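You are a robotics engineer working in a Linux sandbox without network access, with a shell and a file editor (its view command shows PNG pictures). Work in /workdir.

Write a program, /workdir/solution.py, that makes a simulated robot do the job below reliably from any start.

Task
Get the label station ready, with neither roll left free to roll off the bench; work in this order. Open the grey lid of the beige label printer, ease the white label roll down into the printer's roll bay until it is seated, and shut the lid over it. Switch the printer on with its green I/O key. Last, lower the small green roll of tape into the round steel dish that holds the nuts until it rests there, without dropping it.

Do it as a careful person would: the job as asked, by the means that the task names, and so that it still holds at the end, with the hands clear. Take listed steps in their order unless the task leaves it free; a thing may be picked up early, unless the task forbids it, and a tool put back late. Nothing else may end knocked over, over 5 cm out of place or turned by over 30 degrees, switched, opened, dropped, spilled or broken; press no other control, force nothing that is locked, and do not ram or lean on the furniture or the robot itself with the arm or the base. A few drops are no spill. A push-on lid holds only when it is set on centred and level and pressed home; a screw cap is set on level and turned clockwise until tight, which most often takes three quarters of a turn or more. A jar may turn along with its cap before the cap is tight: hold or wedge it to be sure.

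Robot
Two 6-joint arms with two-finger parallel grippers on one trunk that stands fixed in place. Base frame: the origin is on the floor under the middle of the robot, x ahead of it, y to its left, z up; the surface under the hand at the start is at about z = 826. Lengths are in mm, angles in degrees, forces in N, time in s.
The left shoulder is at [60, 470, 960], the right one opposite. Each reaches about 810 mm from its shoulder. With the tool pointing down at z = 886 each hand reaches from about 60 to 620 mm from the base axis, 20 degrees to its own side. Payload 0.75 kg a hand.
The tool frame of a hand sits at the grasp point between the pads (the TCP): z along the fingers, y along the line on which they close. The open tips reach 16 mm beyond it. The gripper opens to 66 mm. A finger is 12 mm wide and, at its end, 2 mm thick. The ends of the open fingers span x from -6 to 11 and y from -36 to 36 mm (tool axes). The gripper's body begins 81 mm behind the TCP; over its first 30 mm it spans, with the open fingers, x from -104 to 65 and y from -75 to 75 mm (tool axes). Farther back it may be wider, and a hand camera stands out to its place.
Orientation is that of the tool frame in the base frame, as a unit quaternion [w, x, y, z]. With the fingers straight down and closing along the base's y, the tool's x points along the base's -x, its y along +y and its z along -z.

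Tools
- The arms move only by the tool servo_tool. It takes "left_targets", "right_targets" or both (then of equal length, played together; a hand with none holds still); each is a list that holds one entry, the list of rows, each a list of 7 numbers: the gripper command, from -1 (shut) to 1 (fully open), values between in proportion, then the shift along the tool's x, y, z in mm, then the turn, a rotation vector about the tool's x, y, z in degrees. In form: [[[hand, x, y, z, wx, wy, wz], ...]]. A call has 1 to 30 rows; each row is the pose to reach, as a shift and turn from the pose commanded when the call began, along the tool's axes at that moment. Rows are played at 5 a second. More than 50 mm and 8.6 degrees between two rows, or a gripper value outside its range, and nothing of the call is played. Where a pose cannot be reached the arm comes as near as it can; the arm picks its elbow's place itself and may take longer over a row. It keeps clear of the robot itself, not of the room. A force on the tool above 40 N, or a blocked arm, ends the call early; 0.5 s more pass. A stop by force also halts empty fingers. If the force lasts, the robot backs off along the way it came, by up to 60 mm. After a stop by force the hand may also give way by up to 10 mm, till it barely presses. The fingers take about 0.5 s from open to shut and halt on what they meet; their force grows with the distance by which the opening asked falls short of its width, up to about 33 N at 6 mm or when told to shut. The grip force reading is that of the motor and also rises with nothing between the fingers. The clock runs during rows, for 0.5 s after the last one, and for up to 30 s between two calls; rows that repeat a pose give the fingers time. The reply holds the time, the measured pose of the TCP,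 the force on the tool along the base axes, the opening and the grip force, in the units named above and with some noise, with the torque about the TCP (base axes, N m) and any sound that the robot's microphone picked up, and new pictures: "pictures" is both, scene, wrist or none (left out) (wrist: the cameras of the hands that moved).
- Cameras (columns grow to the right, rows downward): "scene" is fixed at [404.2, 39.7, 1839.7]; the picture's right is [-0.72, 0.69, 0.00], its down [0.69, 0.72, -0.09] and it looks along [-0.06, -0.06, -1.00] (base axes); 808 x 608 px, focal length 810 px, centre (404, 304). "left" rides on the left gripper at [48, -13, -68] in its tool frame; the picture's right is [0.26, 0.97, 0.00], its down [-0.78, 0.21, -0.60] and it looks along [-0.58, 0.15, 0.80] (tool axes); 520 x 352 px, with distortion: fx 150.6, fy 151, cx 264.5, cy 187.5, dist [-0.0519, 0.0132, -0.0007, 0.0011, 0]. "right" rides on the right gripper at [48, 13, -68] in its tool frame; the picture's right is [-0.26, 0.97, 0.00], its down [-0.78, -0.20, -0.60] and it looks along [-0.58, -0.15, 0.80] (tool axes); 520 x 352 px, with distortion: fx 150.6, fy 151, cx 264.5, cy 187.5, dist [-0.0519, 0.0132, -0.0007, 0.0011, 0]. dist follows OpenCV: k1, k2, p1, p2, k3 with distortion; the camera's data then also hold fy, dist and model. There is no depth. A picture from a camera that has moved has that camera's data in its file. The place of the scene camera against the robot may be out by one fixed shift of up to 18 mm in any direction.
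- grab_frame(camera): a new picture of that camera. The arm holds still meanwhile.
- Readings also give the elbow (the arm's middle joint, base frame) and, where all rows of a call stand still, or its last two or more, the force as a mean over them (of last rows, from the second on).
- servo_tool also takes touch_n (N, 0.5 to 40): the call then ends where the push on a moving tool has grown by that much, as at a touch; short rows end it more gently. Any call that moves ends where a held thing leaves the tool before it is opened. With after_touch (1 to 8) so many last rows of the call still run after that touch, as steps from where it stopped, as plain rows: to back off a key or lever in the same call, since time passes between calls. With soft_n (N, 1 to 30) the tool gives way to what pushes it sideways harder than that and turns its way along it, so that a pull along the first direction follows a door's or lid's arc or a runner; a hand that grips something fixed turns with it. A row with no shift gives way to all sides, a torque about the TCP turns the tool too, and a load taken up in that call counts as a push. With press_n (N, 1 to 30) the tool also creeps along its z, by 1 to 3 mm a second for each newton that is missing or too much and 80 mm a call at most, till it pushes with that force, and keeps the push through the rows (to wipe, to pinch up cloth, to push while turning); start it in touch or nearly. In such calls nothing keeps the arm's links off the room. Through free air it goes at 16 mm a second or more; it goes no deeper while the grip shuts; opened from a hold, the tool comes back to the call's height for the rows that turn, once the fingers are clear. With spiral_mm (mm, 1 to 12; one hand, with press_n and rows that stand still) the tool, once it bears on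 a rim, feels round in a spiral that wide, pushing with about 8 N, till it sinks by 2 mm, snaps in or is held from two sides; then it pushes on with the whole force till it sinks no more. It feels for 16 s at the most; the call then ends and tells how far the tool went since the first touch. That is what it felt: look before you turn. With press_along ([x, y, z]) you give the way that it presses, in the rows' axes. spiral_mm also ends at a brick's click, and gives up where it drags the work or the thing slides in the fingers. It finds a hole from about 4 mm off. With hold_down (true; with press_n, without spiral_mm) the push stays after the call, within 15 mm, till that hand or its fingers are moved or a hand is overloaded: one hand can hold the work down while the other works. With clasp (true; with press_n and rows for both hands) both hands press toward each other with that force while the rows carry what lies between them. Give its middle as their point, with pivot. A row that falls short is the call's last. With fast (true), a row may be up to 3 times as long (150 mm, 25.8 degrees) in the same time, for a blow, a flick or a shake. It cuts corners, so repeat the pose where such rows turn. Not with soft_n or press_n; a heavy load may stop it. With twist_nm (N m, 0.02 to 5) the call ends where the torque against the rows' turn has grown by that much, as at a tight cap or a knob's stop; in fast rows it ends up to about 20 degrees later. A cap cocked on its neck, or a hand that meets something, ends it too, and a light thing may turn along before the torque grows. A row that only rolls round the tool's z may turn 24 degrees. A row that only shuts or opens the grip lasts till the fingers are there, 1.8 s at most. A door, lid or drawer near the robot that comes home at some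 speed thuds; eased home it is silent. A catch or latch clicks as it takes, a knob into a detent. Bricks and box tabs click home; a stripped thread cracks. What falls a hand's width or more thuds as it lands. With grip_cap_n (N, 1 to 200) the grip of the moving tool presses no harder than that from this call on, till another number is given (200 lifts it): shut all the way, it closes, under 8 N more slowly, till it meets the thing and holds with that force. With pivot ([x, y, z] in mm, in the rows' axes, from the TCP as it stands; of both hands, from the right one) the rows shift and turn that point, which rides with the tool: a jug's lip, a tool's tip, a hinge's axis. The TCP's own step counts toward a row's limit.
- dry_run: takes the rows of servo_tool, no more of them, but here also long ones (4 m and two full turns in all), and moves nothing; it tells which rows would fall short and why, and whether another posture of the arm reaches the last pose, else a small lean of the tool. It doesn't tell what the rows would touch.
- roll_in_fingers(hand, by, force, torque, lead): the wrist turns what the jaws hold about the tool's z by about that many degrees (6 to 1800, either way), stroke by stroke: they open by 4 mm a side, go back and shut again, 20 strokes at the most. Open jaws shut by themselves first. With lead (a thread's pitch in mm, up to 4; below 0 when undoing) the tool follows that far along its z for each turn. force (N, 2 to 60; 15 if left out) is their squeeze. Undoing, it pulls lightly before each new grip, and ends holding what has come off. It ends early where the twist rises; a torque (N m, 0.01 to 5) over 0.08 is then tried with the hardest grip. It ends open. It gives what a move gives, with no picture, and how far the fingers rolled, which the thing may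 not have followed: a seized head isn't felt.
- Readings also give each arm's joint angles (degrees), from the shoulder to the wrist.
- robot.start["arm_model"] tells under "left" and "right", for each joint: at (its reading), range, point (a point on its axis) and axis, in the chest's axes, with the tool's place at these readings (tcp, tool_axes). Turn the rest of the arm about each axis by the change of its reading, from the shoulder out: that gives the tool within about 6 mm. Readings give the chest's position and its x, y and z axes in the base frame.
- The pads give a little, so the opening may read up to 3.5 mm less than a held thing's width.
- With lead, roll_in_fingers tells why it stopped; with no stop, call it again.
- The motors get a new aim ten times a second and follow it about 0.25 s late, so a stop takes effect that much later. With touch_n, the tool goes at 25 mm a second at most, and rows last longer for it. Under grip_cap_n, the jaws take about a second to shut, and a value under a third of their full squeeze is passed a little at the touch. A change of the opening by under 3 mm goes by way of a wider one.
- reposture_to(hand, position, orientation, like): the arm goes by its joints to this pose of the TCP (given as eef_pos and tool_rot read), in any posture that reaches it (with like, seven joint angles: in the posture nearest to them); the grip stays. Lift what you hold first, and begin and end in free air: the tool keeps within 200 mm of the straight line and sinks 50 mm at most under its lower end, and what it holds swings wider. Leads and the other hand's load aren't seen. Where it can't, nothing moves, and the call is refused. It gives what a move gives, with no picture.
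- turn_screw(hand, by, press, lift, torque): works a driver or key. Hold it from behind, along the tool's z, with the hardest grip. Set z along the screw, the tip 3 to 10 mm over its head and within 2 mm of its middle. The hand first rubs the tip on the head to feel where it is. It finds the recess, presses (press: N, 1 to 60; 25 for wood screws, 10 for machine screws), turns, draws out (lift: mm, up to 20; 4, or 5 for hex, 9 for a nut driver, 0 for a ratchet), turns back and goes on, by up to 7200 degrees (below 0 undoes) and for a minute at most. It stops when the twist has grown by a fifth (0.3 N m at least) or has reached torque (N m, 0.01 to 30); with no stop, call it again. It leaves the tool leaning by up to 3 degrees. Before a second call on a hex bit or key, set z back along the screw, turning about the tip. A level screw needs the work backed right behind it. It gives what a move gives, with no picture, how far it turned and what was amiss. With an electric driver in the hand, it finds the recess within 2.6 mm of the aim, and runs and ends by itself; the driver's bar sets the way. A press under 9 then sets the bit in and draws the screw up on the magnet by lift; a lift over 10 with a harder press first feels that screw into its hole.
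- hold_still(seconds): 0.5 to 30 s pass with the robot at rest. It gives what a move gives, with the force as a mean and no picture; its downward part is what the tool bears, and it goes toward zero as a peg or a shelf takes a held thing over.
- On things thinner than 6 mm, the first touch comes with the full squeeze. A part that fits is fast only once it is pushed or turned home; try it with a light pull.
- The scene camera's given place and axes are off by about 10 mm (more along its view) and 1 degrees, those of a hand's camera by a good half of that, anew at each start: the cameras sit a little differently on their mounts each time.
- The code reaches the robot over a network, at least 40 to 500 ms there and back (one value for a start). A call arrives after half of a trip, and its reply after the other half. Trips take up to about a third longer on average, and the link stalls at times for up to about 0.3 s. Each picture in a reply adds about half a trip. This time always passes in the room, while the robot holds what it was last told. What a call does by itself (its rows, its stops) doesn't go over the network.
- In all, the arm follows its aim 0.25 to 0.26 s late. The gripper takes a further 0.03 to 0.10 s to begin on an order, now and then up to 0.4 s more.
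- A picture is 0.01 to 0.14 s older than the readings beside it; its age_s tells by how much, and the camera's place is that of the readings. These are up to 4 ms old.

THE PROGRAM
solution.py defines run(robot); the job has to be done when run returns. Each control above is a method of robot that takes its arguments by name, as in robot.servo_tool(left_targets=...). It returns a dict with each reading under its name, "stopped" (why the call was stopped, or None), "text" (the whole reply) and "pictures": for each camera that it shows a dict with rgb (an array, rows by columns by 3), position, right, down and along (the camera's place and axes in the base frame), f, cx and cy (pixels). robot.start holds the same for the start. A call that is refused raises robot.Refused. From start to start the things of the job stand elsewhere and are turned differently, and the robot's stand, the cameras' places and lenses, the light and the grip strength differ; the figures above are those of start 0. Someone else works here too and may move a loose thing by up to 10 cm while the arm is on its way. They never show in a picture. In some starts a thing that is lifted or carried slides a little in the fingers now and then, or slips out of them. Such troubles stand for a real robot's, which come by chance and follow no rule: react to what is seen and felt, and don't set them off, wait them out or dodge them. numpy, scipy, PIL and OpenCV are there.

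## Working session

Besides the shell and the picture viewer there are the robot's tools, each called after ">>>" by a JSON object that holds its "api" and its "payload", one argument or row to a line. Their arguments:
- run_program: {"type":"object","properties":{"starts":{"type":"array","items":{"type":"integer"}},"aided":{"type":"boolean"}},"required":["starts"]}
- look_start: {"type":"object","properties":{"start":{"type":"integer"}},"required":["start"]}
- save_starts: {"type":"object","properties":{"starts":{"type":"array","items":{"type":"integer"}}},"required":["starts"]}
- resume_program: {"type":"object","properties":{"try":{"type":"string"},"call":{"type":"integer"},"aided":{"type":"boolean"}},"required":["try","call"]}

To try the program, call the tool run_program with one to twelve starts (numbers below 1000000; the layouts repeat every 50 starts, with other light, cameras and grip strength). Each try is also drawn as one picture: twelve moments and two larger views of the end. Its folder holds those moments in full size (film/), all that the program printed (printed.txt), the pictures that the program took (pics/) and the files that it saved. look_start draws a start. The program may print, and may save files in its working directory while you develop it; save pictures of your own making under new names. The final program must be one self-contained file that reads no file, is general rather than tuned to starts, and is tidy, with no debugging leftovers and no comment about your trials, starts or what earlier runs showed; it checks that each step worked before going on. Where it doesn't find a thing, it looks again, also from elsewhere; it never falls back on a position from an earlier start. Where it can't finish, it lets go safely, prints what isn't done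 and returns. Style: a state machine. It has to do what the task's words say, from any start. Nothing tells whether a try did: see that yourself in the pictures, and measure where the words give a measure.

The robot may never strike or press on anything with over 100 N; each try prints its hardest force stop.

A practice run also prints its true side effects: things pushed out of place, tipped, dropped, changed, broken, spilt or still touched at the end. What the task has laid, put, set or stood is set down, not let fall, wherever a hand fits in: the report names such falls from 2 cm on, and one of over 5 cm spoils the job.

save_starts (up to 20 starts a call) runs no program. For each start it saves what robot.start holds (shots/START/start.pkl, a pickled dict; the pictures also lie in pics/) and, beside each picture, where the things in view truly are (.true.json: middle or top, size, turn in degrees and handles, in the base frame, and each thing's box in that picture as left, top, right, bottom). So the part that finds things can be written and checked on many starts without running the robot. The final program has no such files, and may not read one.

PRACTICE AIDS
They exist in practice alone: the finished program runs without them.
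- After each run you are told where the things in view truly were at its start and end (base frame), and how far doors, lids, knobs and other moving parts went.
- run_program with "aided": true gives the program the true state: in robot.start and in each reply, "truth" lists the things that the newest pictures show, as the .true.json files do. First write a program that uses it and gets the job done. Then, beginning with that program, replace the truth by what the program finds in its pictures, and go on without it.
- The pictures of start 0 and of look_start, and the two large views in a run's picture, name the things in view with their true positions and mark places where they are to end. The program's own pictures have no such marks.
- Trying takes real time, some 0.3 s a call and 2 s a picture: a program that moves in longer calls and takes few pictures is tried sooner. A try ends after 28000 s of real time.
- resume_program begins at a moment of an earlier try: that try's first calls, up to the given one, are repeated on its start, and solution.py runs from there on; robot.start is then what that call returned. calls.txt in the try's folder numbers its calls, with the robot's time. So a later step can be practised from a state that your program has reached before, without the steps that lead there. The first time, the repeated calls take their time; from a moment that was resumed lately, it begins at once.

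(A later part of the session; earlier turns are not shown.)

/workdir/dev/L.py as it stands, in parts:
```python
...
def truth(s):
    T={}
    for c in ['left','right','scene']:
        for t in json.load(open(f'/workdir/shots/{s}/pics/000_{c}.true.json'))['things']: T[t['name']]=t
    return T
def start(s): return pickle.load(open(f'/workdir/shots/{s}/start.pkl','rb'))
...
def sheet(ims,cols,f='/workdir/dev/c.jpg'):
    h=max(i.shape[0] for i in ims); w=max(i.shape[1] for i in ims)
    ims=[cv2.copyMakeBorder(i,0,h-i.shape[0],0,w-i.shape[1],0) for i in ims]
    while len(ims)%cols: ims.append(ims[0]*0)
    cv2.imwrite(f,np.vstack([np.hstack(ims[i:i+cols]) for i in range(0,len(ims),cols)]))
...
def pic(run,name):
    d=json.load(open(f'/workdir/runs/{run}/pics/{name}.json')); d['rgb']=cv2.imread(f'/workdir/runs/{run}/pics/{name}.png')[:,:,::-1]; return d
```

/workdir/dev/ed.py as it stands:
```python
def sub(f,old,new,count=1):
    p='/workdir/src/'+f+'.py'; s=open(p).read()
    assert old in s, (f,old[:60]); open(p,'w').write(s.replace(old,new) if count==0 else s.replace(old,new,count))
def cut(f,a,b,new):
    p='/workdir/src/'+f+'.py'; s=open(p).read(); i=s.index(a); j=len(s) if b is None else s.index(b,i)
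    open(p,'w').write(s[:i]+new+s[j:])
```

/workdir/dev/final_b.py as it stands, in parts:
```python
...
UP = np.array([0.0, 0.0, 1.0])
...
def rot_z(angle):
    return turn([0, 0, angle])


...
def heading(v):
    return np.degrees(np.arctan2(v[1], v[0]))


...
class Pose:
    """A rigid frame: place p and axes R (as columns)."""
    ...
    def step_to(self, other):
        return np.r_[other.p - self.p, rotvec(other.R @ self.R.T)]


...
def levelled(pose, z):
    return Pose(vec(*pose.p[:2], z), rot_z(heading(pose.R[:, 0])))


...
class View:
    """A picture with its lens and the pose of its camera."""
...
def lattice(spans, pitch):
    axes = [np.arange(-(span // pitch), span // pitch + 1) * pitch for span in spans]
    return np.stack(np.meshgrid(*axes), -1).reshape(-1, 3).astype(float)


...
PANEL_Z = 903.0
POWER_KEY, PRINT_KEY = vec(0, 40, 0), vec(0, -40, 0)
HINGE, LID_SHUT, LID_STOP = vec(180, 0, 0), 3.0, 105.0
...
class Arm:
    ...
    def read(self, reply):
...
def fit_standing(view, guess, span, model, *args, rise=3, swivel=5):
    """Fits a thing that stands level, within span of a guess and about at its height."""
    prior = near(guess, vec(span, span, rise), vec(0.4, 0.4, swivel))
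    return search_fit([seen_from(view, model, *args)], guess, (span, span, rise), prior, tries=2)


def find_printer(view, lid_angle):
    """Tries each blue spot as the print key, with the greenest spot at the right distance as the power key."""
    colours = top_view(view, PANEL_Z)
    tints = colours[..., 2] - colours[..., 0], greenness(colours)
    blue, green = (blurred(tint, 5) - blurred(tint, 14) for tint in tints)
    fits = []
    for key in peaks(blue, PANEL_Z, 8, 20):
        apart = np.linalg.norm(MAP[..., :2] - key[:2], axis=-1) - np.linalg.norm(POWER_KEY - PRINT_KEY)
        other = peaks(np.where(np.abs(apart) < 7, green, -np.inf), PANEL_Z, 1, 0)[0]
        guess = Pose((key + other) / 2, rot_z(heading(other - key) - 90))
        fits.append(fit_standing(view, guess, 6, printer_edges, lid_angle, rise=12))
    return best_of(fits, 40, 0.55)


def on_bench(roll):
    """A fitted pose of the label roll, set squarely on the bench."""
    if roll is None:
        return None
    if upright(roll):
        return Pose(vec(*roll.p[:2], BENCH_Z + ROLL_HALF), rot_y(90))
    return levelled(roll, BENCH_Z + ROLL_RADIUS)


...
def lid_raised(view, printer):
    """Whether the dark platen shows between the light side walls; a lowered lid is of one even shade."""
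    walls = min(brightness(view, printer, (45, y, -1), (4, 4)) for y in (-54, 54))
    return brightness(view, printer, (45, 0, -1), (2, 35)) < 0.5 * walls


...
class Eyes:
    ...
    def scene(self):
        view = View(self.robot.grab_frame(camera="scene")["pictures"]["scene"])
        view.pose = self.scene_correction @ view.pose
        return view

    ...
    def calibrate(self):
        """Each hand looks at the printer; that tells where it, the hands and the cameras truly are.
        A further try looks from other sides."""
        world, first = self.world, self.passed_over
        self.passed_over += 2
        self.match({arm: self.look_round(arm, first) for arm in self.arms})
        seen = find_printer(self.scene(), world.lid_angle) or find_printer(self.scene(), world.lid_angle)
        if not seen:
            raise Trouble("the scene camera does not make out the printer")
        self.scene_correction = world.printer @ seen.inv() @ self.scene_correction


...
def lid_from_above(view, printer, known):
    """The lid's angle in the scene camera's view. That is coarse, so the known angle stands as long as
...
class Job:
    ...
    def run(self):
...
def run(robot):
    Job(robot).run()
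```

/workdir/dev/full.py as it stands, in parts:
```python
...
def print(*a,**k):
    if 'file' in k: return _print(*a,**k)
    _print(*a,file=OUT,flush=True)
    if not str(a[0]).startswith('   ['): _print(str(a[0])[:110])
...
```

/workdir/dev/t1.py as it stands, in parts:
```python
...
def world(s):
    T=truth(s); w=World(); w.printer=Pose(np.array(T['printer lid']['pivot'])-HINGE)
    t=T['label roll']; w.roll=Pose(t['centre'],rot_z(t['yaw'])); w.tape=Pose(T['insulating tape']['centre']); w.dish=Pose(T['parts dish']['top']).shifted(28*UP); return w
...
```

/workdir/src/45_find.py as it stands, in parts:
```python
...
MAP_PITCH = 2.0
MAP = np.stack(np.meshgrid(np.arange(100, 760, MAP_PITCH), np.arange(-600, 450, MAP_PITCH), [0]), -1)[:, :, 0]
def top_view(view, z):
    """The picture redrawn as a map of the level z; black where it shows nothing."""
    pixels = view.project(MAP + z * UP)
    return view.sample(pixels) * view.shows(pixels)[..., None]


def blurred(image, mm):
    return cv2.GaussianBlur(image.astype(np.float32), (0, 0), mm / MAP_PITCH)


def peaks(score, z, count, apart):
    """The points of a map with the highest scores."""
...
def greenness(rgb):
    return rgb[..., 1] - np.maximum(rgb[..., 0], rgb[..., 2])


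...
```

View /workdir/dev/c.jpg

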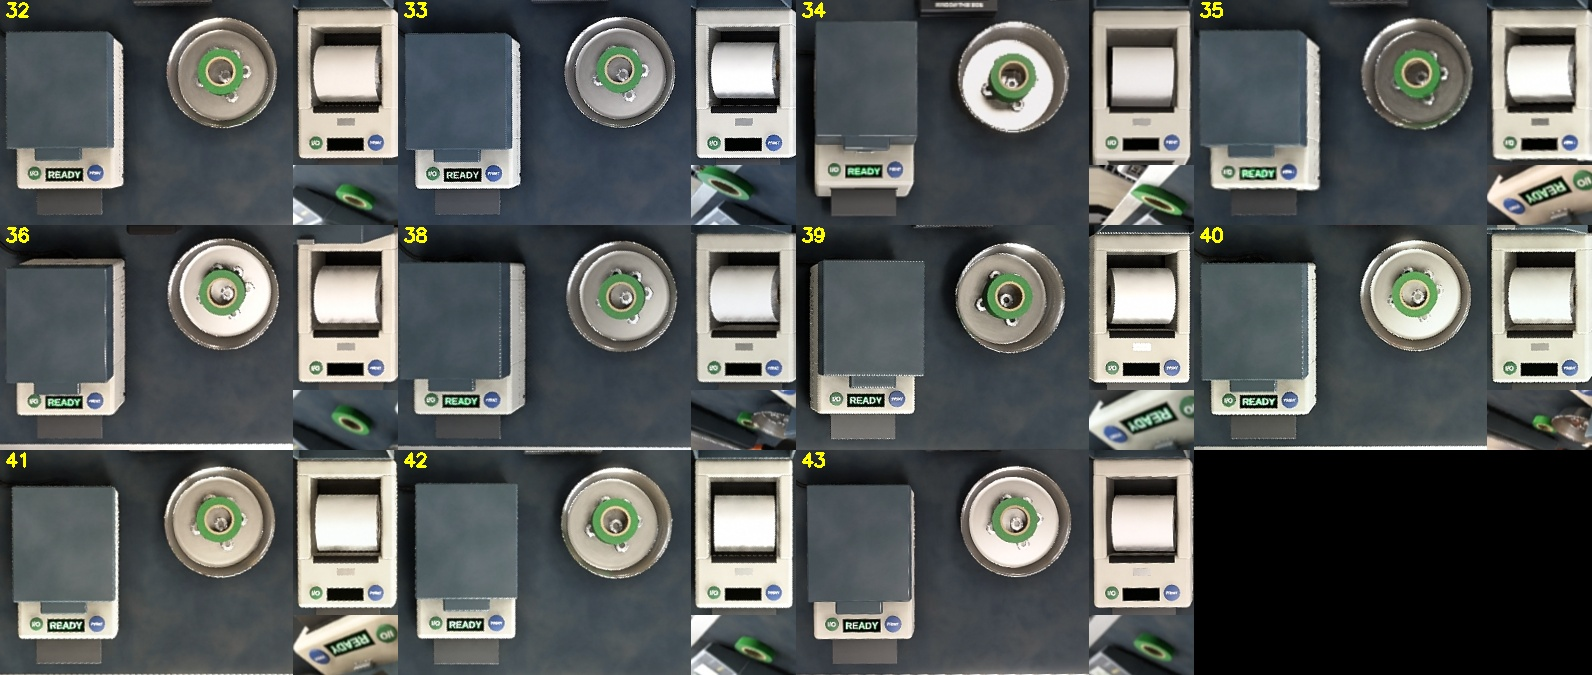

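>>> {"api": "save_starts", "payload": {
  "starts": [120,121,122,123,124,125,126,127,128,129,130,131,132,133,134,135,136,137,138,139]
}}

```text
shots/120: start.pkl, pics/000_scene.true.json, pics/000_right.true.json, pics/000_left.true.json
shots/121: start.pkl, pics/000_scene.true.json, pics/000_right.true.json, pics/000_left.true.json
shots/122: start.pkl, pics/000_scene.true.json, pics/000_right.true.json, pics/000_left.true.json
shots/123: start.pkl, pics/000_scene.true.json, pics/000_right.true.json, pics/000_left.true.json
shots/124: start.pkl, pics/000_scene.true.json, pics/000_right.true.json, pics/000_left.true.json
shots/125: start.pkl, pics/000_scene.true.json, pics/000_right.true.json, pics/000_left.true.json
shots/126: start.pkl, pics/000_scene.true.json, pics/000_right.true.json, pics/000_left.true.json
shots/127: start.pkl, pics/000_scene.true.json, pics/000_right.true.json, pics/000_left.true.json
shots/128: start.pkl, pics/000_scene.true.json, pics/000_right.true.json, pics/000_left.true.json
shots/129: start.pkl, pics/000_scene.true.json, pics/000_right.true.json, pics/000_left.true.json
shots/130: start.pkl, pics/000_scene.true.json, pics/000_right.true.json, pics/000_left.true.json
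shots/131: start.pkl, pics/000_scene.true.json, pics/000_right.true.json, pics/000_left.true.json
shots/132: start.pkl, pics/000_scene.true.json, pics/000_right.true.json, pics/000_left.true.json
shots/133: start.pkl, pics/000_scene.true.json, pics/000_right.true.json, pics/000_left.true.json
shots/134: start.pkl, pics/000_scene.true.json, pics/000_right.true.json, pics/000_left.true.json
shots/135: start.pkl, pics/000_scene.true.json, pics/000_right.true.json, pics/000_left.true.json
shots/136: start.pkl, pics/000_scene.true.json, pics/000_right.true.json, pics/000_left.true.json
shots/137: start.pkl, pics/000_scene.true.json, pics/000_right.true.json, pics/000_left.true.json
shots/138: start.pkl, pics/000_scene.true.json, pics/000_right.true.json, pics/000_left.true.json
shots/139: start.pkl, pics/000_scene.true.json, pics/000_right.true.json, pics/000_left.true.json
```

>>> {"api": "save_starts", "payload": {
  "starts": [170,171,172,173,174,175,176,177,178,179,180,181,182,183,184,185,186,187,188,189]
}}

```text
shots/170: start.pkl, pics/000_scene.true.json, pics/000_right.true.json, pics/000_left.true.json
shots/171: start.pkl, pics/000_scene.true.json, pics/000_right.true.json, pics/000_left.true.json
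shots/172: start.pkl, pics/000_scene.true.json, pics/000_right.true.json, pics/000_left.true.json
shots/173: start.pkl, pics/000_scene.true.json, pics/000_right.true.json, pics/000_left.true.json
shots/174: start.pkl, pics/000_scene.true.json, pics/000_right.true.json, pics/000_left.true.json
shots/175: start.pkl, pics/000_scene.true.json, pics/000_right.true.json, pics/000_left.true.json
shots/176: start.pkl, pics/000_scene.true.json, pics/000_right.true.json, pics/000_left.true.json
shots/177: start.pkl, pics/000_scene.true.json, pics/000_right.true.json, pics/000_left.true.json
shots/178: start.pkl, pics/000_scene.true.json, pics/000_right.true.json, pics/000_left.true.json
shots/179: start.pkl, pics/000_scene.true.json, pics/000_right.true.json, pics/000_left.true.json
shots/180: start.pkl, pics/000_scene.true.json, pics/000_right.true.json, pics/000_left.true.json
shots/181: start.pkl, pics/000_scene.true.json, pics/000_right.true.json, pics/000_left.true.json
shots/182: start.pkl, pics/000_scene.true.json, pics/000_right.true.json, pics/000_left.true.json
shots/183: start.pkl, pics/000_scene.true.json, pics/000_right.true.json, pics/000_left.true.json
shots/184: start.pkl, pics/000_scene.true.json, pics/000_right.true.json, pics/000_left.true.json
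shots/185: start.pkl, pics/000_scene.true.json, pics/000_right.true.json, pics/000_left.true.json
shots/186: start.pkl, pics/000_scene.true.json, pics/000_right.true.json, pics/000_left.true.json
shots/187: start.pkl, pics/000_scene.true.json, pics/000_right.true.json, pics/000_left.true.json
shots/188: start.pkl, pics/000_scene.true.json, pics/000_right.true.json, pics/000_left.true.json
shots/189: start.pkl, pics/000_scene.true.json, pics/000_right.true.json, pics/000_left.true.json
```

>>> {"api": "save_starts", "payload": {
  "starts": [140,141,142,143,190,191,192,193,237,287,337,387,233,283,234,284,242,292,224,274]
}}

```text
shots/140: start.pkl, pics/000_scene.true.json, pics/000_right.true.json, pics/000_left.true.json
shots/141: start.pkl, pics/000_scene.true.json, pics/000_right.true.json, pics/000_left.true.json
shots/142: start.pkl, pics/000_scene.true.json, pics/000_right.true.json, pics/000_left.true.json
shots/143: start.pkl, pics/000_scene.true.json, pics/000_right.true.json, pics/000_left.true.json
shots/190: start.pkl, pics/000_scene.true.json, pics/000_right.true.json, pics/000_left.true.json
shots/191: start.pkl, pics/000_scene.true.json, pics/000_right.true.json, pics/000_left.true.json
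shots/192: start.pkl, pics/000_scene.true.json, pics/000_right.true.json, pics/000_left.true.json
shots/193: start.pkl, pics/000_scene.true.json, pics/000_right.true.json, pics/000_left.true.json
shots/237: start.pkl, pics/000_scene.true.json, pics/000_right.true.json, pics/000_left.true.json
shots/287: start.pkl, pics/000_scene.true.json, pics/000_right.true.json, pics/000_left.true.json
shots/337: start.pkl, pics/000_scene.true.json, pics/000_right.true.json, pics/000_left.true.json
shots/387: start.pkl, pics/000_scene.true.json, pics/000_right.true.json, pics/000_left.true.json
shots/233: start.pkl, pics/000_scene.true.json, pics/000_right.true.json, pics/000_left.true.json
shots/283: start.pkl, pics/000_scene.true.json, pics/000_right.true.json, pics/000_left.true.json
shots/234: start.pkl, pics/000_scene.true.json, pics/000_right.true.json, pics/000_left.true.json
shots/284: start.pkl, pics/000_scene.true.json, pics/000_right.true.json, pics/000_left.true.json
shots/242: start.pkl, pics/000_scene.true.json, pics/000_right.true.json, pics/000_left.true.json
shots/292: start.pkl, pics/000_scene.true.json, pics/000_right.true.json, pics/000_left.true.json
shots/224: start.pkl, pics/000_scene.true.json, pics/000_right.true.json, pics/000_left.true.json
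shots/274: start.pkl, pics/000_scene.true.json, pics/000_right.true.json, pics/000_left.true.json
```

```bash
cd /workdir && cat > dev/t60.py <<'E'
exec(open('dev/L.py').read())
import os
from multiprocessing import Pool
cv2.setNumThreads(1)
def cands(view,mode):
    colours = top_view(view, PANEL_Z)
    tints = colours[..., 2] - colours[..., 0], greenness(colours)
    blue, green = (blurred(tint, 5) - blurred(tint, 14) for tint in tints)
    grey=colours.mean(-1)
    if mode>=1:
        disc=cv2.getStructuringElement(cv2.MORPH_ELLIPSE,(15,15))
        hat=blurred(cv2.morphologyEx(colours.min(-1),cv2.MORPH_BLACKHAT,disc),4)
    if mode==1: blue=blue.clip(0)*hat; green=green.clip(0)*hat
    if mode==2: blue=blue.clip(0)*hat; green=green.clip(0)*hat
    out=[]
    for key in peaks(blue, PANEL_Z, 25, 20):
        apart = np.linalg.norm(MAP[..., :2] - key[:2], axis=-1) - np.linalg.norm(POWER_KEY - PRINT_KEY)
        g=np.where(np.abs(apart) < 7, green, -np.inf)
        other = peaks(g, PANEL_Z, 1, 0)[0]
        i=np.unravel_index(np.linalg.norm(MAP[...,:2]-key[:2],axis=-1).argmin(),blue.shape)
        out.append((blue[i]*g.max() if mode==2 else blue[i], Pose((key + other) / 2, rot_z(heading(other - key) - 90))))
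    return sorted(out,key=lambda a:-a[0])
def one(item):
    name,p,TP=item
    if p is None: p=start(name)['pictures']['scene']
    v=View(p); r=[]
    for m in range(3):
        c=cands(v,m); k=[i for i,(s,g) in enumerate(c) if np.linalg.norm((g.p-TP.p)[:2])<55 and abs(heading(g.R[:,0]))<8]
        r.append((k[0],round(float(c[k[0]][0]/max(s for i,(s,g) in enumerate(c) if i!=k[0])),1)) if k else (99,0))
    return name,r
items=[(s,None,Pose(np.array(truth(s)['printer lid']['pivot'])-HINGE)) for s in sorted(int(d.split('/')[-1]) for d in glob.glob('/workdir/shots/*'))]
for n in sorted(os.listdir('runs/031_start37/pics')):
    if n.endswith('scene.png'): items.append(('37/'+n,pic('031_start37',n[:-4]),Pose([355,145,903])))
with Pool(2) as p: R=p.map(one,items)
for m in range(3): print(m,sorted(Counter(r[m][0] for n,r in R).items()), np.percentile([r[m][1] for n,r in R],[0,5,50]))
for n,r in R:
    if max(a for a,b in r)>4 or r[2][0]>0: print(n,r)
E
time python dev/t60.py
```

```text
0 [(0, 71), (1, 26), (2, 12), (3, 11), (4, 6), (5, 3), (6, 1), (9, 6), (10, 15), (99, 9)] [0.  0.  0.9]
1 [(0, 105), (1, 17), (2, 8), (3, 17), (4, 2), (7, 2), (12, 1), (24, 1), (99, 7)] [0.   0.39 1.9 ]
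2 [(0, 116), (1, 5), (2, 4), (3, 3), (4, 3), (9, 21), (10, 1), (99, 7)] [0.   0.19 4.15]
4 [(4, 0.7), (0, 1.4), (1, 0.9)]
9 [(99, 0), (99, 0), (99, 0)]
19 [(5, 0.6), (2, 0.8), (2, 0.3)]
107 [(4, 0.5), (4, 0.6), (4, 0.3)]
108 [(4, 0.5), (1, 0.8), (2, 0.5)]
121 [(3, 0.7), (0, 1.2), (1, 0.9)]
122 [(99, 0), (99, 0), (99, 0)]
128 [(2, 0.6), (1, 0.8), (4, 0.6)]
138 [(99, 0), (99, 0), (99, 0)]
140 [(99, 0), (3, 0.5), (10, 0.0)]
154 [(4, 0.7), (0, 1.1), (2, 0.8)]
157 [(5, 0.5), (1, 1.0), (3, 0.5)]
164 [(0, 1.0), (7, 0.6), (2, 0.6)]
167 [(99, 0), (99, 0), (99, 0)]
171 [(10, 0.5), (12, 0.7), (0, 1.4)]
173 [(4, 0.6), (7, 0.4), (9, 0.3)]
176 [(99, 0), (99, 0), (99, 0)]
184 [(5, 0.6), (2, 0.7), (1, 0.5)]
185 [(3, 0.5), (1, 1.0), (4, 0.4)]
187 [(99, 0), (24, 0.1), (1, 0.7)]
188 [(99, 0), (99, 0), (99, 0)]
204 [(2, 0.8), (0, 1.3), (1, 0.9)]
215 [(6, 0.7), (1, 0.9), (0, 1.8)]
274 [(99, 0), (99, 0), (99, 0)]
284 [(2, 0.6), (3, 0.5), (3, 0.4)]
292 [(3, 0.5), (4, 0.6), (3, 0.4)]
37/000_scene.png [(10, 0.4), (3, 0.6), (9, 0.2)]
37/007_scene.png [(9, 0.4), (3, 0.6), (9, 0.2)]
37/008_scene.png [(10, 0.4), (3, 0.6), (9, 0.2)]
37/067_scene.png [(10, 0.4), (3, 0.6), (9, 0.2)]
37/068_scene.png [(10, 0.4), (3, 0.6), (9, 0.2)]
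37/071_scene.png [(9, 0.4), (3, 0.6), (9, 0.2)]
37/100_scene.png [(10, 0.4), (3, 0.6), (9, 0.2)]
37/101_scene.png [(9, 0.4), (2, 0.6), (9, 0.2)]
37/104_scene.png [(10, 0.4), (3, 0.6), (9, 0.2)]
37/132_scene.png [(9, 0.4), (2, 0.6), (9, 0.2)]
37/133_scene.png [(9, 0.4), (2, 0.6), (9, 0.2)]
37/136_scene.png [(10, 0.4), (3, 0.6), (9, 0.2)]
37/163_scene.png [(10, 0.4), (3, 0.6), (9, 0.2)]
37/164_scene.png [(10, 0.4), (3, 0.6), (9, 0.2)]
37/167_scene.png [(9, 0.4), (2, 0.6), (9, 0.2)]
37/194_scene.png [(10, 0.4), (3, 0.6), (9, 0.2)]
37/195_scene.png [(10, 0.4), (2, 0.6), (9, 0.2)]
37/198_scene.png [(10, 0.4), (3, 0.6), (9, 0.2)]
37/224_scene.png [(10, 0.4), (2, 0.6), (9, 0.2)]
37/225_scene.png [(10, 0.4), (3, 0.6), (9, 0.2)]
real	3m57.810s
user	7m10.315s
sys	0m9.248s
```

```bash
cd /workdir && cat > dev/t61.py <<'E'
exec(open('dev/L.py').read())
ims=[]
for s in [9,122,138,167,176,188,274,140,173,187,107,37]:
    if s==37: v=View(pic('031_start37','007_scene')); TP=Pose([355,145,903])
    else: v=View(start(s)['pictures']['scene']); TP=Pose(np.array(truth(s)['printer lid']['pivot'])-HINGE)
    m=top_view(v,PANEL_Z)[:,:,::-1].astype(np.uint8).copy()
    cv2.circle(m,(int((TP.p[0]-100)/2),int((TP.p[1]+600)/2)),38,(0,0,255),1)
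    m=np.ascontiguousarray(np.rot90(m)[:,::-1]); cv2.putText(m,str(s),(5,16),0,.6,(0,255,255),2)
    ims.append(m)
sheet(ims,3)
E
python dev/t61.py
```

```text
(no output)
```

View /workdir/dev/c.jpg

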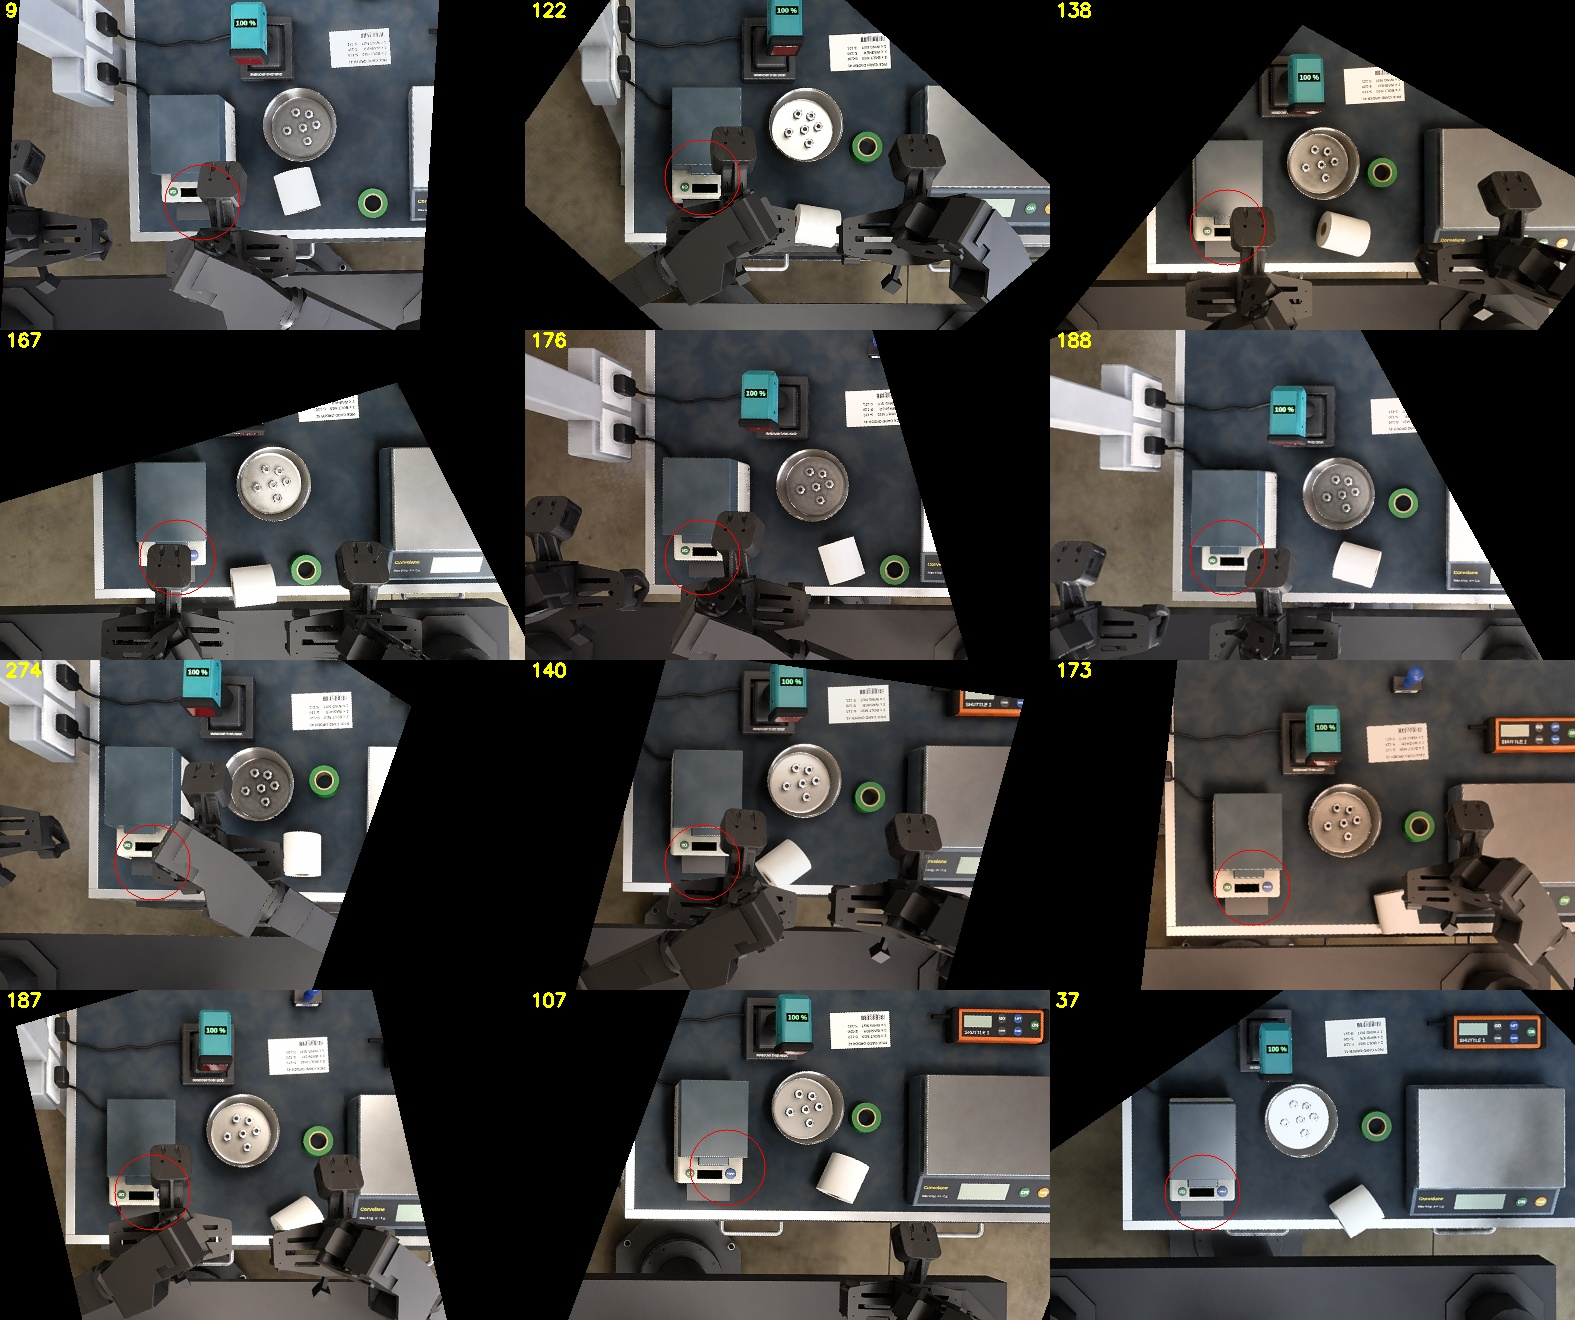

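```bash
cd /workdir && sed -n 140,241p src/30_models.py && cat > dev/t62.py <<'E'
exec(open('dev/L.py').read())
import os,time
from multiprocessing import Pool
cv2.setNumThreads(1)
def panel_likeness(grey, yaw):
    x, y, _ = np.abs(lattice((74, 74, 0), MAP_PITCH) @ rot_z(yaw)).T.reshape(3, 75, 75)
    window = (x < 15) & (y < 72)
    light = (y < 65) * (1 - ((x < 8) & (y < 25)) - 0.5 * (np.hypot(x, y - 40) < 10))
    weights = window / window.sum()
    pattern = (light - light[window].mean()) / light[window].std()
    mean, square, match = (cv2.filter2D(a, -1, b) for a, b in ((grey, weights), (grey ** 2, weights), (grey, weights * pattern)))
    return match / np.sqrt(square - mean ** 2 + 400)
def one(item):
    name,p,TP=item
    if p is None: p=start(name)['pictures']['scene']
    v=View(p); t=time.time()
    grey=top_view(v,PANEL_Z).mean(-1)
    yaws=np.arange(-90,90,4); L=np.array([panel_likeness(grey,y) for y in yaws]); S=L.max(0)
    c=[]
    for q in peaks(S,PANEL_Z,8,30):
        i=np.unravel_index(np.linalg.norm(MAP[...,:2]-q[:2],axis=-1).argmin(),S.shape)
        c.append((S[i],Pose(q,rot_z(yaws[L[:,i[0],i[1]].argmax()]))))
    k=[i for i,(s,g) in enumerate(c) if np.linalg.norm((g.p-TP.p)[:2])<60 and abs(heading(g.R[:,0]))<8]
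    return name,(k[0],round(float(c[k[0]][0]),2),round(float(max(s for i,(s,g) in enumerate(c) if i!=k[0])),2),round(heading(c[k[0]][1].R[:,0]))) if k else (99,0,0,0),time.time()-t
items=[(s,None,Pose(np.array(truth(s)['printer lid']['pivot'])-HINGE)) for s in sorted(int(d.split('/')[-1]) for d in glob.glob('/workdir/shots/*'))]
for n in ['000','007','225']: items.append(('37/'+n,pic('031_start37',n+'_scene'),Pose([355,145,903])))
with Pool(2) as p: R=p.map(one,items)
print(sorted(Counter(r[0] for n,r,t in R).items()), np.percentile([r[1] for n,r,t in R],[0,5,10,50]), np.percentile([r[2] for n,r,t in R],[50,95,100]),R[0][2],Counter(r[3] for n,r,t in R))
for n,r,t in R:
    if r[1]-r[2]<.15 or isinstance(n,str): print(n,r)
E
time python dev/t62.py
```

```text
def lid_blocks(angle):
    return [Block((32.5, 180), (-64, 64), (0.4, 41), DARK, 1, lid_pose(angle)),
            Block((16, 32.5), (-30, 30), (29, 35), DARK, 2, lid_pose(angle))]  # tab


def lid_outline(eye, angle):
    """The outline of the lid and its tab, against whatever lies behind them."""
    blocks = lid_blocks(angle)
    edges = blocks[0].outline(eye, 5.0)[0] + blocks[1].outline(eye, 3.0)[0]
    return unblocked(Edges(edges.points, edges.tangents, edges.bright, ANY), eye, blocks + BODY_BLOCKS)


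def printer_edges(eye, lid_angle):
    blocks = BODY_BLOCKS + lid_blocks(lid_angle)
    keys = ring(POWER_KEY, 9.1, 1, 16, vec(0.7, 0, 0.3)) + ring(PRINT_KEY, 11, 1, 16, vec(0.7, 0.3, 0))
    return block_edges(blocks, eye, 5.0) + (unblocked(keys, eye, blocks) if eye[2] > 5 else NO_EDGES)


# The label roll's frame lies in its middle, with x along its axis.
ROLL_RADIUS, ROLL_HALF, CORE_RING = 38.0, 40.0, 14.8
LYING, END_FOR_END = Pose(R=rot_y(90)), Pose(R=rot_z(180))


def tilt_of(roll):
    """The angle between the roll's axis and the level."""
    return np.degrees(np.arcsin(min(abs(roll.R[2, 0]), 1)))


def upright(roll):
    return tilt_of(roll) > 60


def high_end_first(roll):
    """The same roll with x leading down from its higher end, and z as far up as can be."""
    axis = roll.R[:, 0] * (-1 if roll.R[2, 0] > 0 else 1)
    return Pose(roll.p, rot_z(heading(axis)) @ rot_y(tilt_of(roll)))


def cylinder_edges(eye, radius, half, count, mix=GREY):
    """The silhouette of a cylinder round z that is brighter than what is round it."""
    edges = NO_EDGES
    for end in (-1, 1):
        rim = ring(vec(0, 0, end * half), radius, 1, count)
        side_seen = np.sum((eye - rim.points) * rim.bright, 1) > 0
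        inward = -rim.bright if end * eye[2] > half else -end * UP
        edges += Edges(rim.points, rim.tangents, inward, mix)[side_seen != (end * eye[2] > half)]
    off_axis = np.hypot(eye[0], eye[1])
    if off_axis > radius + 1:
        for side in (-1, 1):
            spoke = level(heading(eye) + side * np.degrees(np.arccos(radius / off_axis)))
            steps = max(int(count * half / (np.pi * radius)), 1)
            edges += line(radius * spoke - half * UP, radius * spoke + half * UP, -spoke, steps, mix)
    return edges


def roll_edges(eye, mix=GREY):
    eye = LYING.inv()(eye)
    edges = cylinder_edges(eye, ROLL_RADIUS, ROLL_HALF, 48, mix)
    if abs(eye[2]) - ROLL_HALF > 0.15 * np.linalg.norm(eye):
        edges += ring(vec(0, 0, np.sign(eye[2]) * ROLL_HALF), CORE_RING, 1, 20, vec(0, 0.3, 0.7))
    return edges.placed(LYING)


SEATED = Pose([BAY_X, 0, BAY_FLOOR + ROLL_RADIUS], rot_z(90))


def roll_in_bay_edges(eye, printer):
    """The edges of the roll that the printer leaves in sight; printer is its pose in the roll's frame."""
    blocks = [Block(*zip(block.low, block.high), pose=printer) for block in BODY_BLOCKS]
    near_rim = ring(np.sign(eye[0]) * ROLL_HALF * UP, ROLL_RADIUS, 1, 48, ANY).placed(LYING)
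    return unblocked(roll_edges(eye, ANY) + near_rim, eye, blocks)


# The tape's frame lies in its middle, the dish's in the middle of its rim; both have z up.
TAPE_RADIUS, TAPE_CORE, TAPE_HALF = 31.0, 20.9, 9.5
DISH_RADIUS, DISH_HEIGHT, NUT_TOPS = 75.5, 42.0, -20.0
RESTING_TAPE = UP * (NUT_TOPS + TAPE_HALF)
GREEN = vec(-0.5, 1, -0.5)


def tape_edges(eye):
    return cylinder_edges(eye, TAPE_RADIUS, TAPE_HALF, 48, GREEN) + ring(TAPE_HALF * UP, TAPE_CORE, 1, 24, GREEN)


def dish_edges(_eye):
    return ring(vec(0, 0, 0), DISH_RADIUS, -1, 72)


def seen_from(view, model, *args):
    """A target for fit_edges, from a model that takes the eye's place in the thing's frame."""
    return view, lambda pose: model(pose.inv()(view.pose.p), *args)


def find_fingers(pictures, camera, gap):
    """The fingers' pose in the tool frame as a hand's camera has them, which tells that camera's error.
    They are sought in the mean of the pictures, where all else is blurred."""
    edges = finger_edges(gap)
    mean = dict(pictures[0], rgb=np.mean([picture["rgb"] for picture in pictures], 0))
    targets = [(View(picture, camera), lambda pose: edges) for picture in (mean, *pictures)]
    starts = best_shifts(targets[:1], Pose(), lattice((22, 22, 30), 2), 3.5, 25)
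    fits = [fit_edges(targets[1:], pose, near(Pose(), 6, 0.5), (6, 4, 3, 2, 2), 3) for pose in starts]
    return best_of(fits, 100, 0.62)
[(0, 142), (3, 1)] [0.4  0.6  0.64 0.72] [0.46 0.51 0.54] 1.9562249183654785 Counter({2: 74, -2: 69})
9 (0, 0.55, 0.43, -2)
106 (0, 0.52, 0.42, 2)
138 (0, 0.52, 0.47, -2)
167 (3, 0.4, 0.44, -2)
171 (0, 0.58, 0.46, -2)
176 (0, 0.59, 0.46, -2)
188 (0, 0.6, 0.51, -2)
205 (0, 0.62, 0.5, 2)
208 (0, 0.6, 0.46, -2)
37/000 (0, 0.76, 0.43, 2)
37/007 (0, 0.81, 0.44, 2)
37/225 (0, 0.81, 0.44, 2)
real	1m41.968s
user	3m12.610s
sys	0m3.943s
```

```bash
cd /workdir && cp dev/final_b.py dev/final_b.keep.py && cat > /tmp/e1.py <<'E'
exec(open('/workdir/dev/ed.py').read())
cut('45_find','def find_printer(','def on_bench(','''def panel_likeness(grey, yaw):
    """For each point of a map, how much it looks like the middle of the printer's front panel at this yaw:
    a light strip with a dark display between two keys."""
    x, y, _ = np.abs(lattice((74, 74, 0), MAP_PITCH) @ rot_z(yaw)).T.reshape(3, 75, 75)
    window = (x < 15) & (y < 72)
    light = (y < 65) * (1 - ((x < 8) & (y < 25)) - 0.5 * (np.hypot(x, y - POWER_KEY[1]) < 10))
    weights = window / window.sum()
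    pattern = weights * (light - light[window].mean()) / light[window].std()
    variance = cv2.filter2D(grey ** 2, -1, weights) - cv2.filter2D(grey, -1, weights) ** 2
    return cv2.filter2D(grey, -1, pattern) / np.sqrt(variance + 400)


def find_printer(view, lid_angle):
    grey, yaws, fits = top_view(view, PANEL_Z).mean(-1), np.arange(0, 180, 5), []
    likeness = np.stack([panel_likeness(grey, yaw) for yaw in yaws], -1)
    for point in peaks(likeness.max(-1), PANEL_Z, 4, 30):
        yaw = yaws[likeness[np.all(MAP + PANEL_Z * UP == point, -1)].argmax()]
        fits += [fit_standing(view, Pose(point, rot_z(yaw + way)), 6, printer_edges, lid_angle, rise=12)
                 for way in (0, 180)]
    return best_of(fits, 40, 0.55)


''')
sub('70_eyes','''        seen = find_printer(self.scene(), world.lid_angle) or find_printer(self.scene(), world.lid_angle)
''','''        view = self.scene()
        seen = find_printer(view, world.lid_angle) or best_of(
            [fit_standing(view, world.printer, 48, printer_edges, world.lid_angle, rise=36)], 40, 0.55)
''')
E
python /tmp/e1.py && cat > dev/t63.py <<'E'
exec(open('dev/L.py').read())
import os,time
from multiprocessing import Pool
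cv2.setNumThreads(1)
old={}; exec(open('dev/final_b.py').read(),old)
_b=best_of
def best_of(f,p,sh):
    r=sorted([round(x.fitting/max(x.tried,2*p),2) for x in f])[::-1]; info.append(r[:2]); return _b(f,p,sh)
def one(run):
    global info; info=[]
    names=sorted(n[:-4] for n in os.listdir(f'runs/{run}/pics') if n.endswith('scene.png'))[1:]
    if len(names)>9: names=names[:9]
    P0=None; o=run[4:]; 
    for n in names:
        d=pic(run,n); v=View(d)
        lid=0 if P0 is None else (lid_from_above(v,P0,92) if lid_raised(v,P0) else 0)
        P=find_printer(v,lid); Q=old['find_printer'](old['View'](d),lid)
        if n==names[1] or P0 is None: P0=P
        f=lambda P: 'None' if P is None else '%.1f/%.1f'%(np.linalg.norm(P0.step_to(P)[:2]),np.linalg.norm(P0.step_to(levelled(P,P0.p[2]))[5:]-P0.step_to(levelled(P0,P0.p[2]))[5:]))
        o+=f' | {lid} {f(P)} ({f(Q)}) {info[-1][0]:.2f},{info[-1][1]:.2f}'
    return o
runs=sorted(d.split('/')[-1] for a in sys.argv[1:] for d in glob.glob(f'runs/{a}_start*'))
with Pool(2) as p: print('\n'.join(p.map(one,runs)))
E
time python dev/t63.py 031
```

```text
start32 | 0 0.0/0.0 (0.0/0.0) 0.96,0.34 | 0 0.0/0.0 (0.1/0.0) 0.96,0.35 | 0 0.0/0.0 (0.1/0.0) 0.96,0.34 | 92 0.3/0.2 (2.2/0.5) 0.83,0.29 | 92 0.3/0.2 (2.2/0.5) 0.83,0.28 | 92 2.4/0.2 (2.5/0.1) 0.84,0.34 | 0 0.1/0.0 (0.2/0.0) 0.96,0.35 | 0 0.1/0.0 (0.2/0.0) 0.96,0.34 | 0 0.2/0.0 (0.2/0.0) 0.96,0.36
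start33 | 0 0.0/0.0 (0.0/0.0) 0.97,0.27 | 0 0.0/0.0 (0.0/0.0) 0.97,0.29 | 0 0.0/0.0 (0.0/0.0) 0.97,0.28 | 92 0.3/0.2 (0.4/0.3) 0.88,0.28 | 92 0.3/0.2 (0.6/0.4) 0.81,0.43 | 0 0.0/0.0 (0.0/0.0) 0.97,0.28 | 0 0.0/0.0 (0.0/0.0) 0.97,0.32 | 0 0.0/0.0 (0.0/0.0) 0.97,0.30 | 0 0.1/0.0 (0.1/0.0) 0.97,0.29
start34 | 0 0.0/0.0 (0.1/0.0) 0.86,0.40 | 0 0.0/0.0 (0.2/0.0) 0.85,0.39 | 0 0.0/0.0 (0.2/0.0) 0.85,0.39 | 92 0.8/0.1 (0.8/0.1) 0.92,0.50 | 92 0.8/0.1 (0.8/0.1) 0.92,0.51 | 92 0.8/0.1 (0.8/0.1) 0.92,0.51 | 92 0.8/0.1 (0.8/0.1) 0.92,0.50 | 92 0.4/0.1 (0.4/0.1) 0.87,0.54 | 0 0.1/0.0 (0.3/0.0) 0.86,0.39
start35 | 0 0.0/0.0 (0.0/0.0) 0.92,0.31 | 0 0.0/0.0 (0.0/0.0) 0.92,0.31 | 0 0.0/0.0 (0.0/0.0) 0.92,0.31 | 92 3.2/0.3 (3.2/0.3) 0.86,0.37 | 92 2.8/0.1 (2.8/0.1) 0.83,0.49 | 0 0.0/0.0 (0.0/0.0) 0.92,0.31 | 0 0.1/0.0 (0.1/0.0) 0.92,0.40 | 0 0.1/0.0 (0.1/0.0) 0.93,0.31
start36 | 0 0.0/0.0 (0.0/0.0) 0.96,0.36 | 0 0.0/0.0 (0.0/0.0) 0.96,0.37 | 0 0.0/0.0 (0.0/0.0) 0.96,0.36 | 92 2.7/0.1 (2.7/0.1) 0.98,0.55 | 92 1.5/0.1 (1.4/0.1) 0.85,0.41 | 0 0.1/0.0 (0.1/0.0) 0.96,0.37 | 0 0.1/0.0 (0.2/0.0) 0.95,0.36 | 0 0.1/0.0 (0.2/0.0) 0.96,0.36
start37 | 0 0.0/0.0 (None) 0.91,0.45 | 0 0.0/0.0 (None) 0.91,0.42 | 0 0.0/0.0 (None) 0.91,0.43 | 0 0.0/0.0 (None) 0.91,0.44 | 0 0.0/0.0 (None) 0.91,0.43 | 0 0.0/0.0 (None) 0.91,0.43 | 0 0.0/0.0 (None) 0.91,0.42 | 0 0.0/0.0 (None) 0.91,0.43 | 0 0.0/0.0 (None) 0.91,0.42
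start38 | 0 0.0/0.0 (0.0/0.0) 0.98,0.34 | 0 0.0/0.0 (0.0/0.0) 0.98,0.34 | 0 0.0/0.0 (0.0/0.0) 0.98,0.35 | 92 2.2/0.2 (2.2/0.2) 0.99,0.64 | 92 2.0/0.1 (2.1/0.1) 0.90,0.48 | 0 0.1/0.0 (0.1/0.0) 0.98,0.35 | 0 0.0/0.0 (0.1/0.0) 0.98,0.34 | 0 0.0/0.0 (0.0/0.0) 0.98,0.34
start39 | 0 0.0/0.0 (0.0/0.0) 0.91,0.29 | 0 0.0/0.0 (0.0/0.0) 0.91,0.28 | 0 0.0/0.0 (0.0/0.0) 0.91,0.28 | 92 0.1/0.2 (0.1/0.2) 0.87,0.64 | 92 0.1/0.2 (0.1/0.2) 0.87,0.64 | 92 0.1/0.2 (0.1/0.1) 0.82,0.46 | 0 0.0/0.0 (0.0/0.0) 0.91,0.28 | 0 0.0/0.0 (0.0/0.0) 0.92,0.28 | 0 0.0/0.0 (0.0/0.0) 0.92,0.27
start40 | 0 0.0/0.0 (0.0/0.0) 0.98,0.37 | 0 0.0/0.0 (0.1/0.0) 0.98,0.37 | 0 0.0/0.0 (0.1/0.0) 0.98,0.37 | 92 0.2/0.2 (0.2/0.3) 0.92,0.35 | 92 3.6/0.0 (3.6/0.0) 0.83,0.48 | 0 0.1/0.0 (0.0/0.0) 0.97,0.36 | 0 0.0/0.0 (0.0/0.0) 0.97,0.36 | 0 0.1/0.0 (0.0/0.0) 0.97,0.36 | 0 0.1/0.0 (0.0/0.0) 0.97,0.37
start41 | 0 0.0/0.0 (0.0/0.0) 0.97,0.33 | 0 0.0/0.0 (0.0/0.0) 0.97,0.23 | 0 0.0/0.0 (0.0/0.0) 0.97,0.32 | 92 0.1/0.2 (0.1/0.2) 0.99,0.65 | 92 0.3/0.1 (0.4/0.1) 0.94,0.38 | 0 0.0/0.0 (0.0/0.0) 0.97,0.21 | 0 0.0/0.0 (0.0/0.0) 0.97,0.47 | 0 0.0/0.0 (0.0/0.0) 0.97,0.28
start42 | 0 0.0/0.0 (0.0/0.0) 0.85,0.45 | 0 0.0/0.0 (0.0/0.0) 0.85,0.45 | 0 0.0/0.0 (0.0/0.0) 0.85,0.45 | 92 0.2/0.0 (0.3/0.0) 0.87,0.51 | 92 0.2/0.0 (0.3/0.0) 0.88,0.50 | 92 0.1/0.0 (0.2/0.0) 0.88,0.54 | 0 0.0/0.0 (0.0/0.0) 0.86,0.45 | 0 0.0/0.0 (0.1/0.0) 0.85,0.43 | 0 0.0/0.0 (0.1/0.0) 0.85,0.45
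start43 | 0 0.0/0.0 (0.0/0.0) 0.98,0.26 | 0 0.0/0.0 (0.0/0.0) 0.98,0.27 | 0 0.0/0.0 (0.0/0.0) 0.98,0.27 | 92 0.1/0.3 (0.1/0.3) 0.89,0.35 | 92 0.2/0.2 (0.2/0.2) 0.86,0.46 | 0 0.0/0.0 (0.0/0.0) 0.98,0.26 | 0 0.0/0.0 (0.0/0.0) 0.98,0.26 | 0 0.0/0.0 (0.0/0.0) 0.98,0.27 | 0 0.0/0.0 (0.0/0.0) 0.98,0.28
real	4m18.788s
user	8m14.001s
sys	0m0.799s
```

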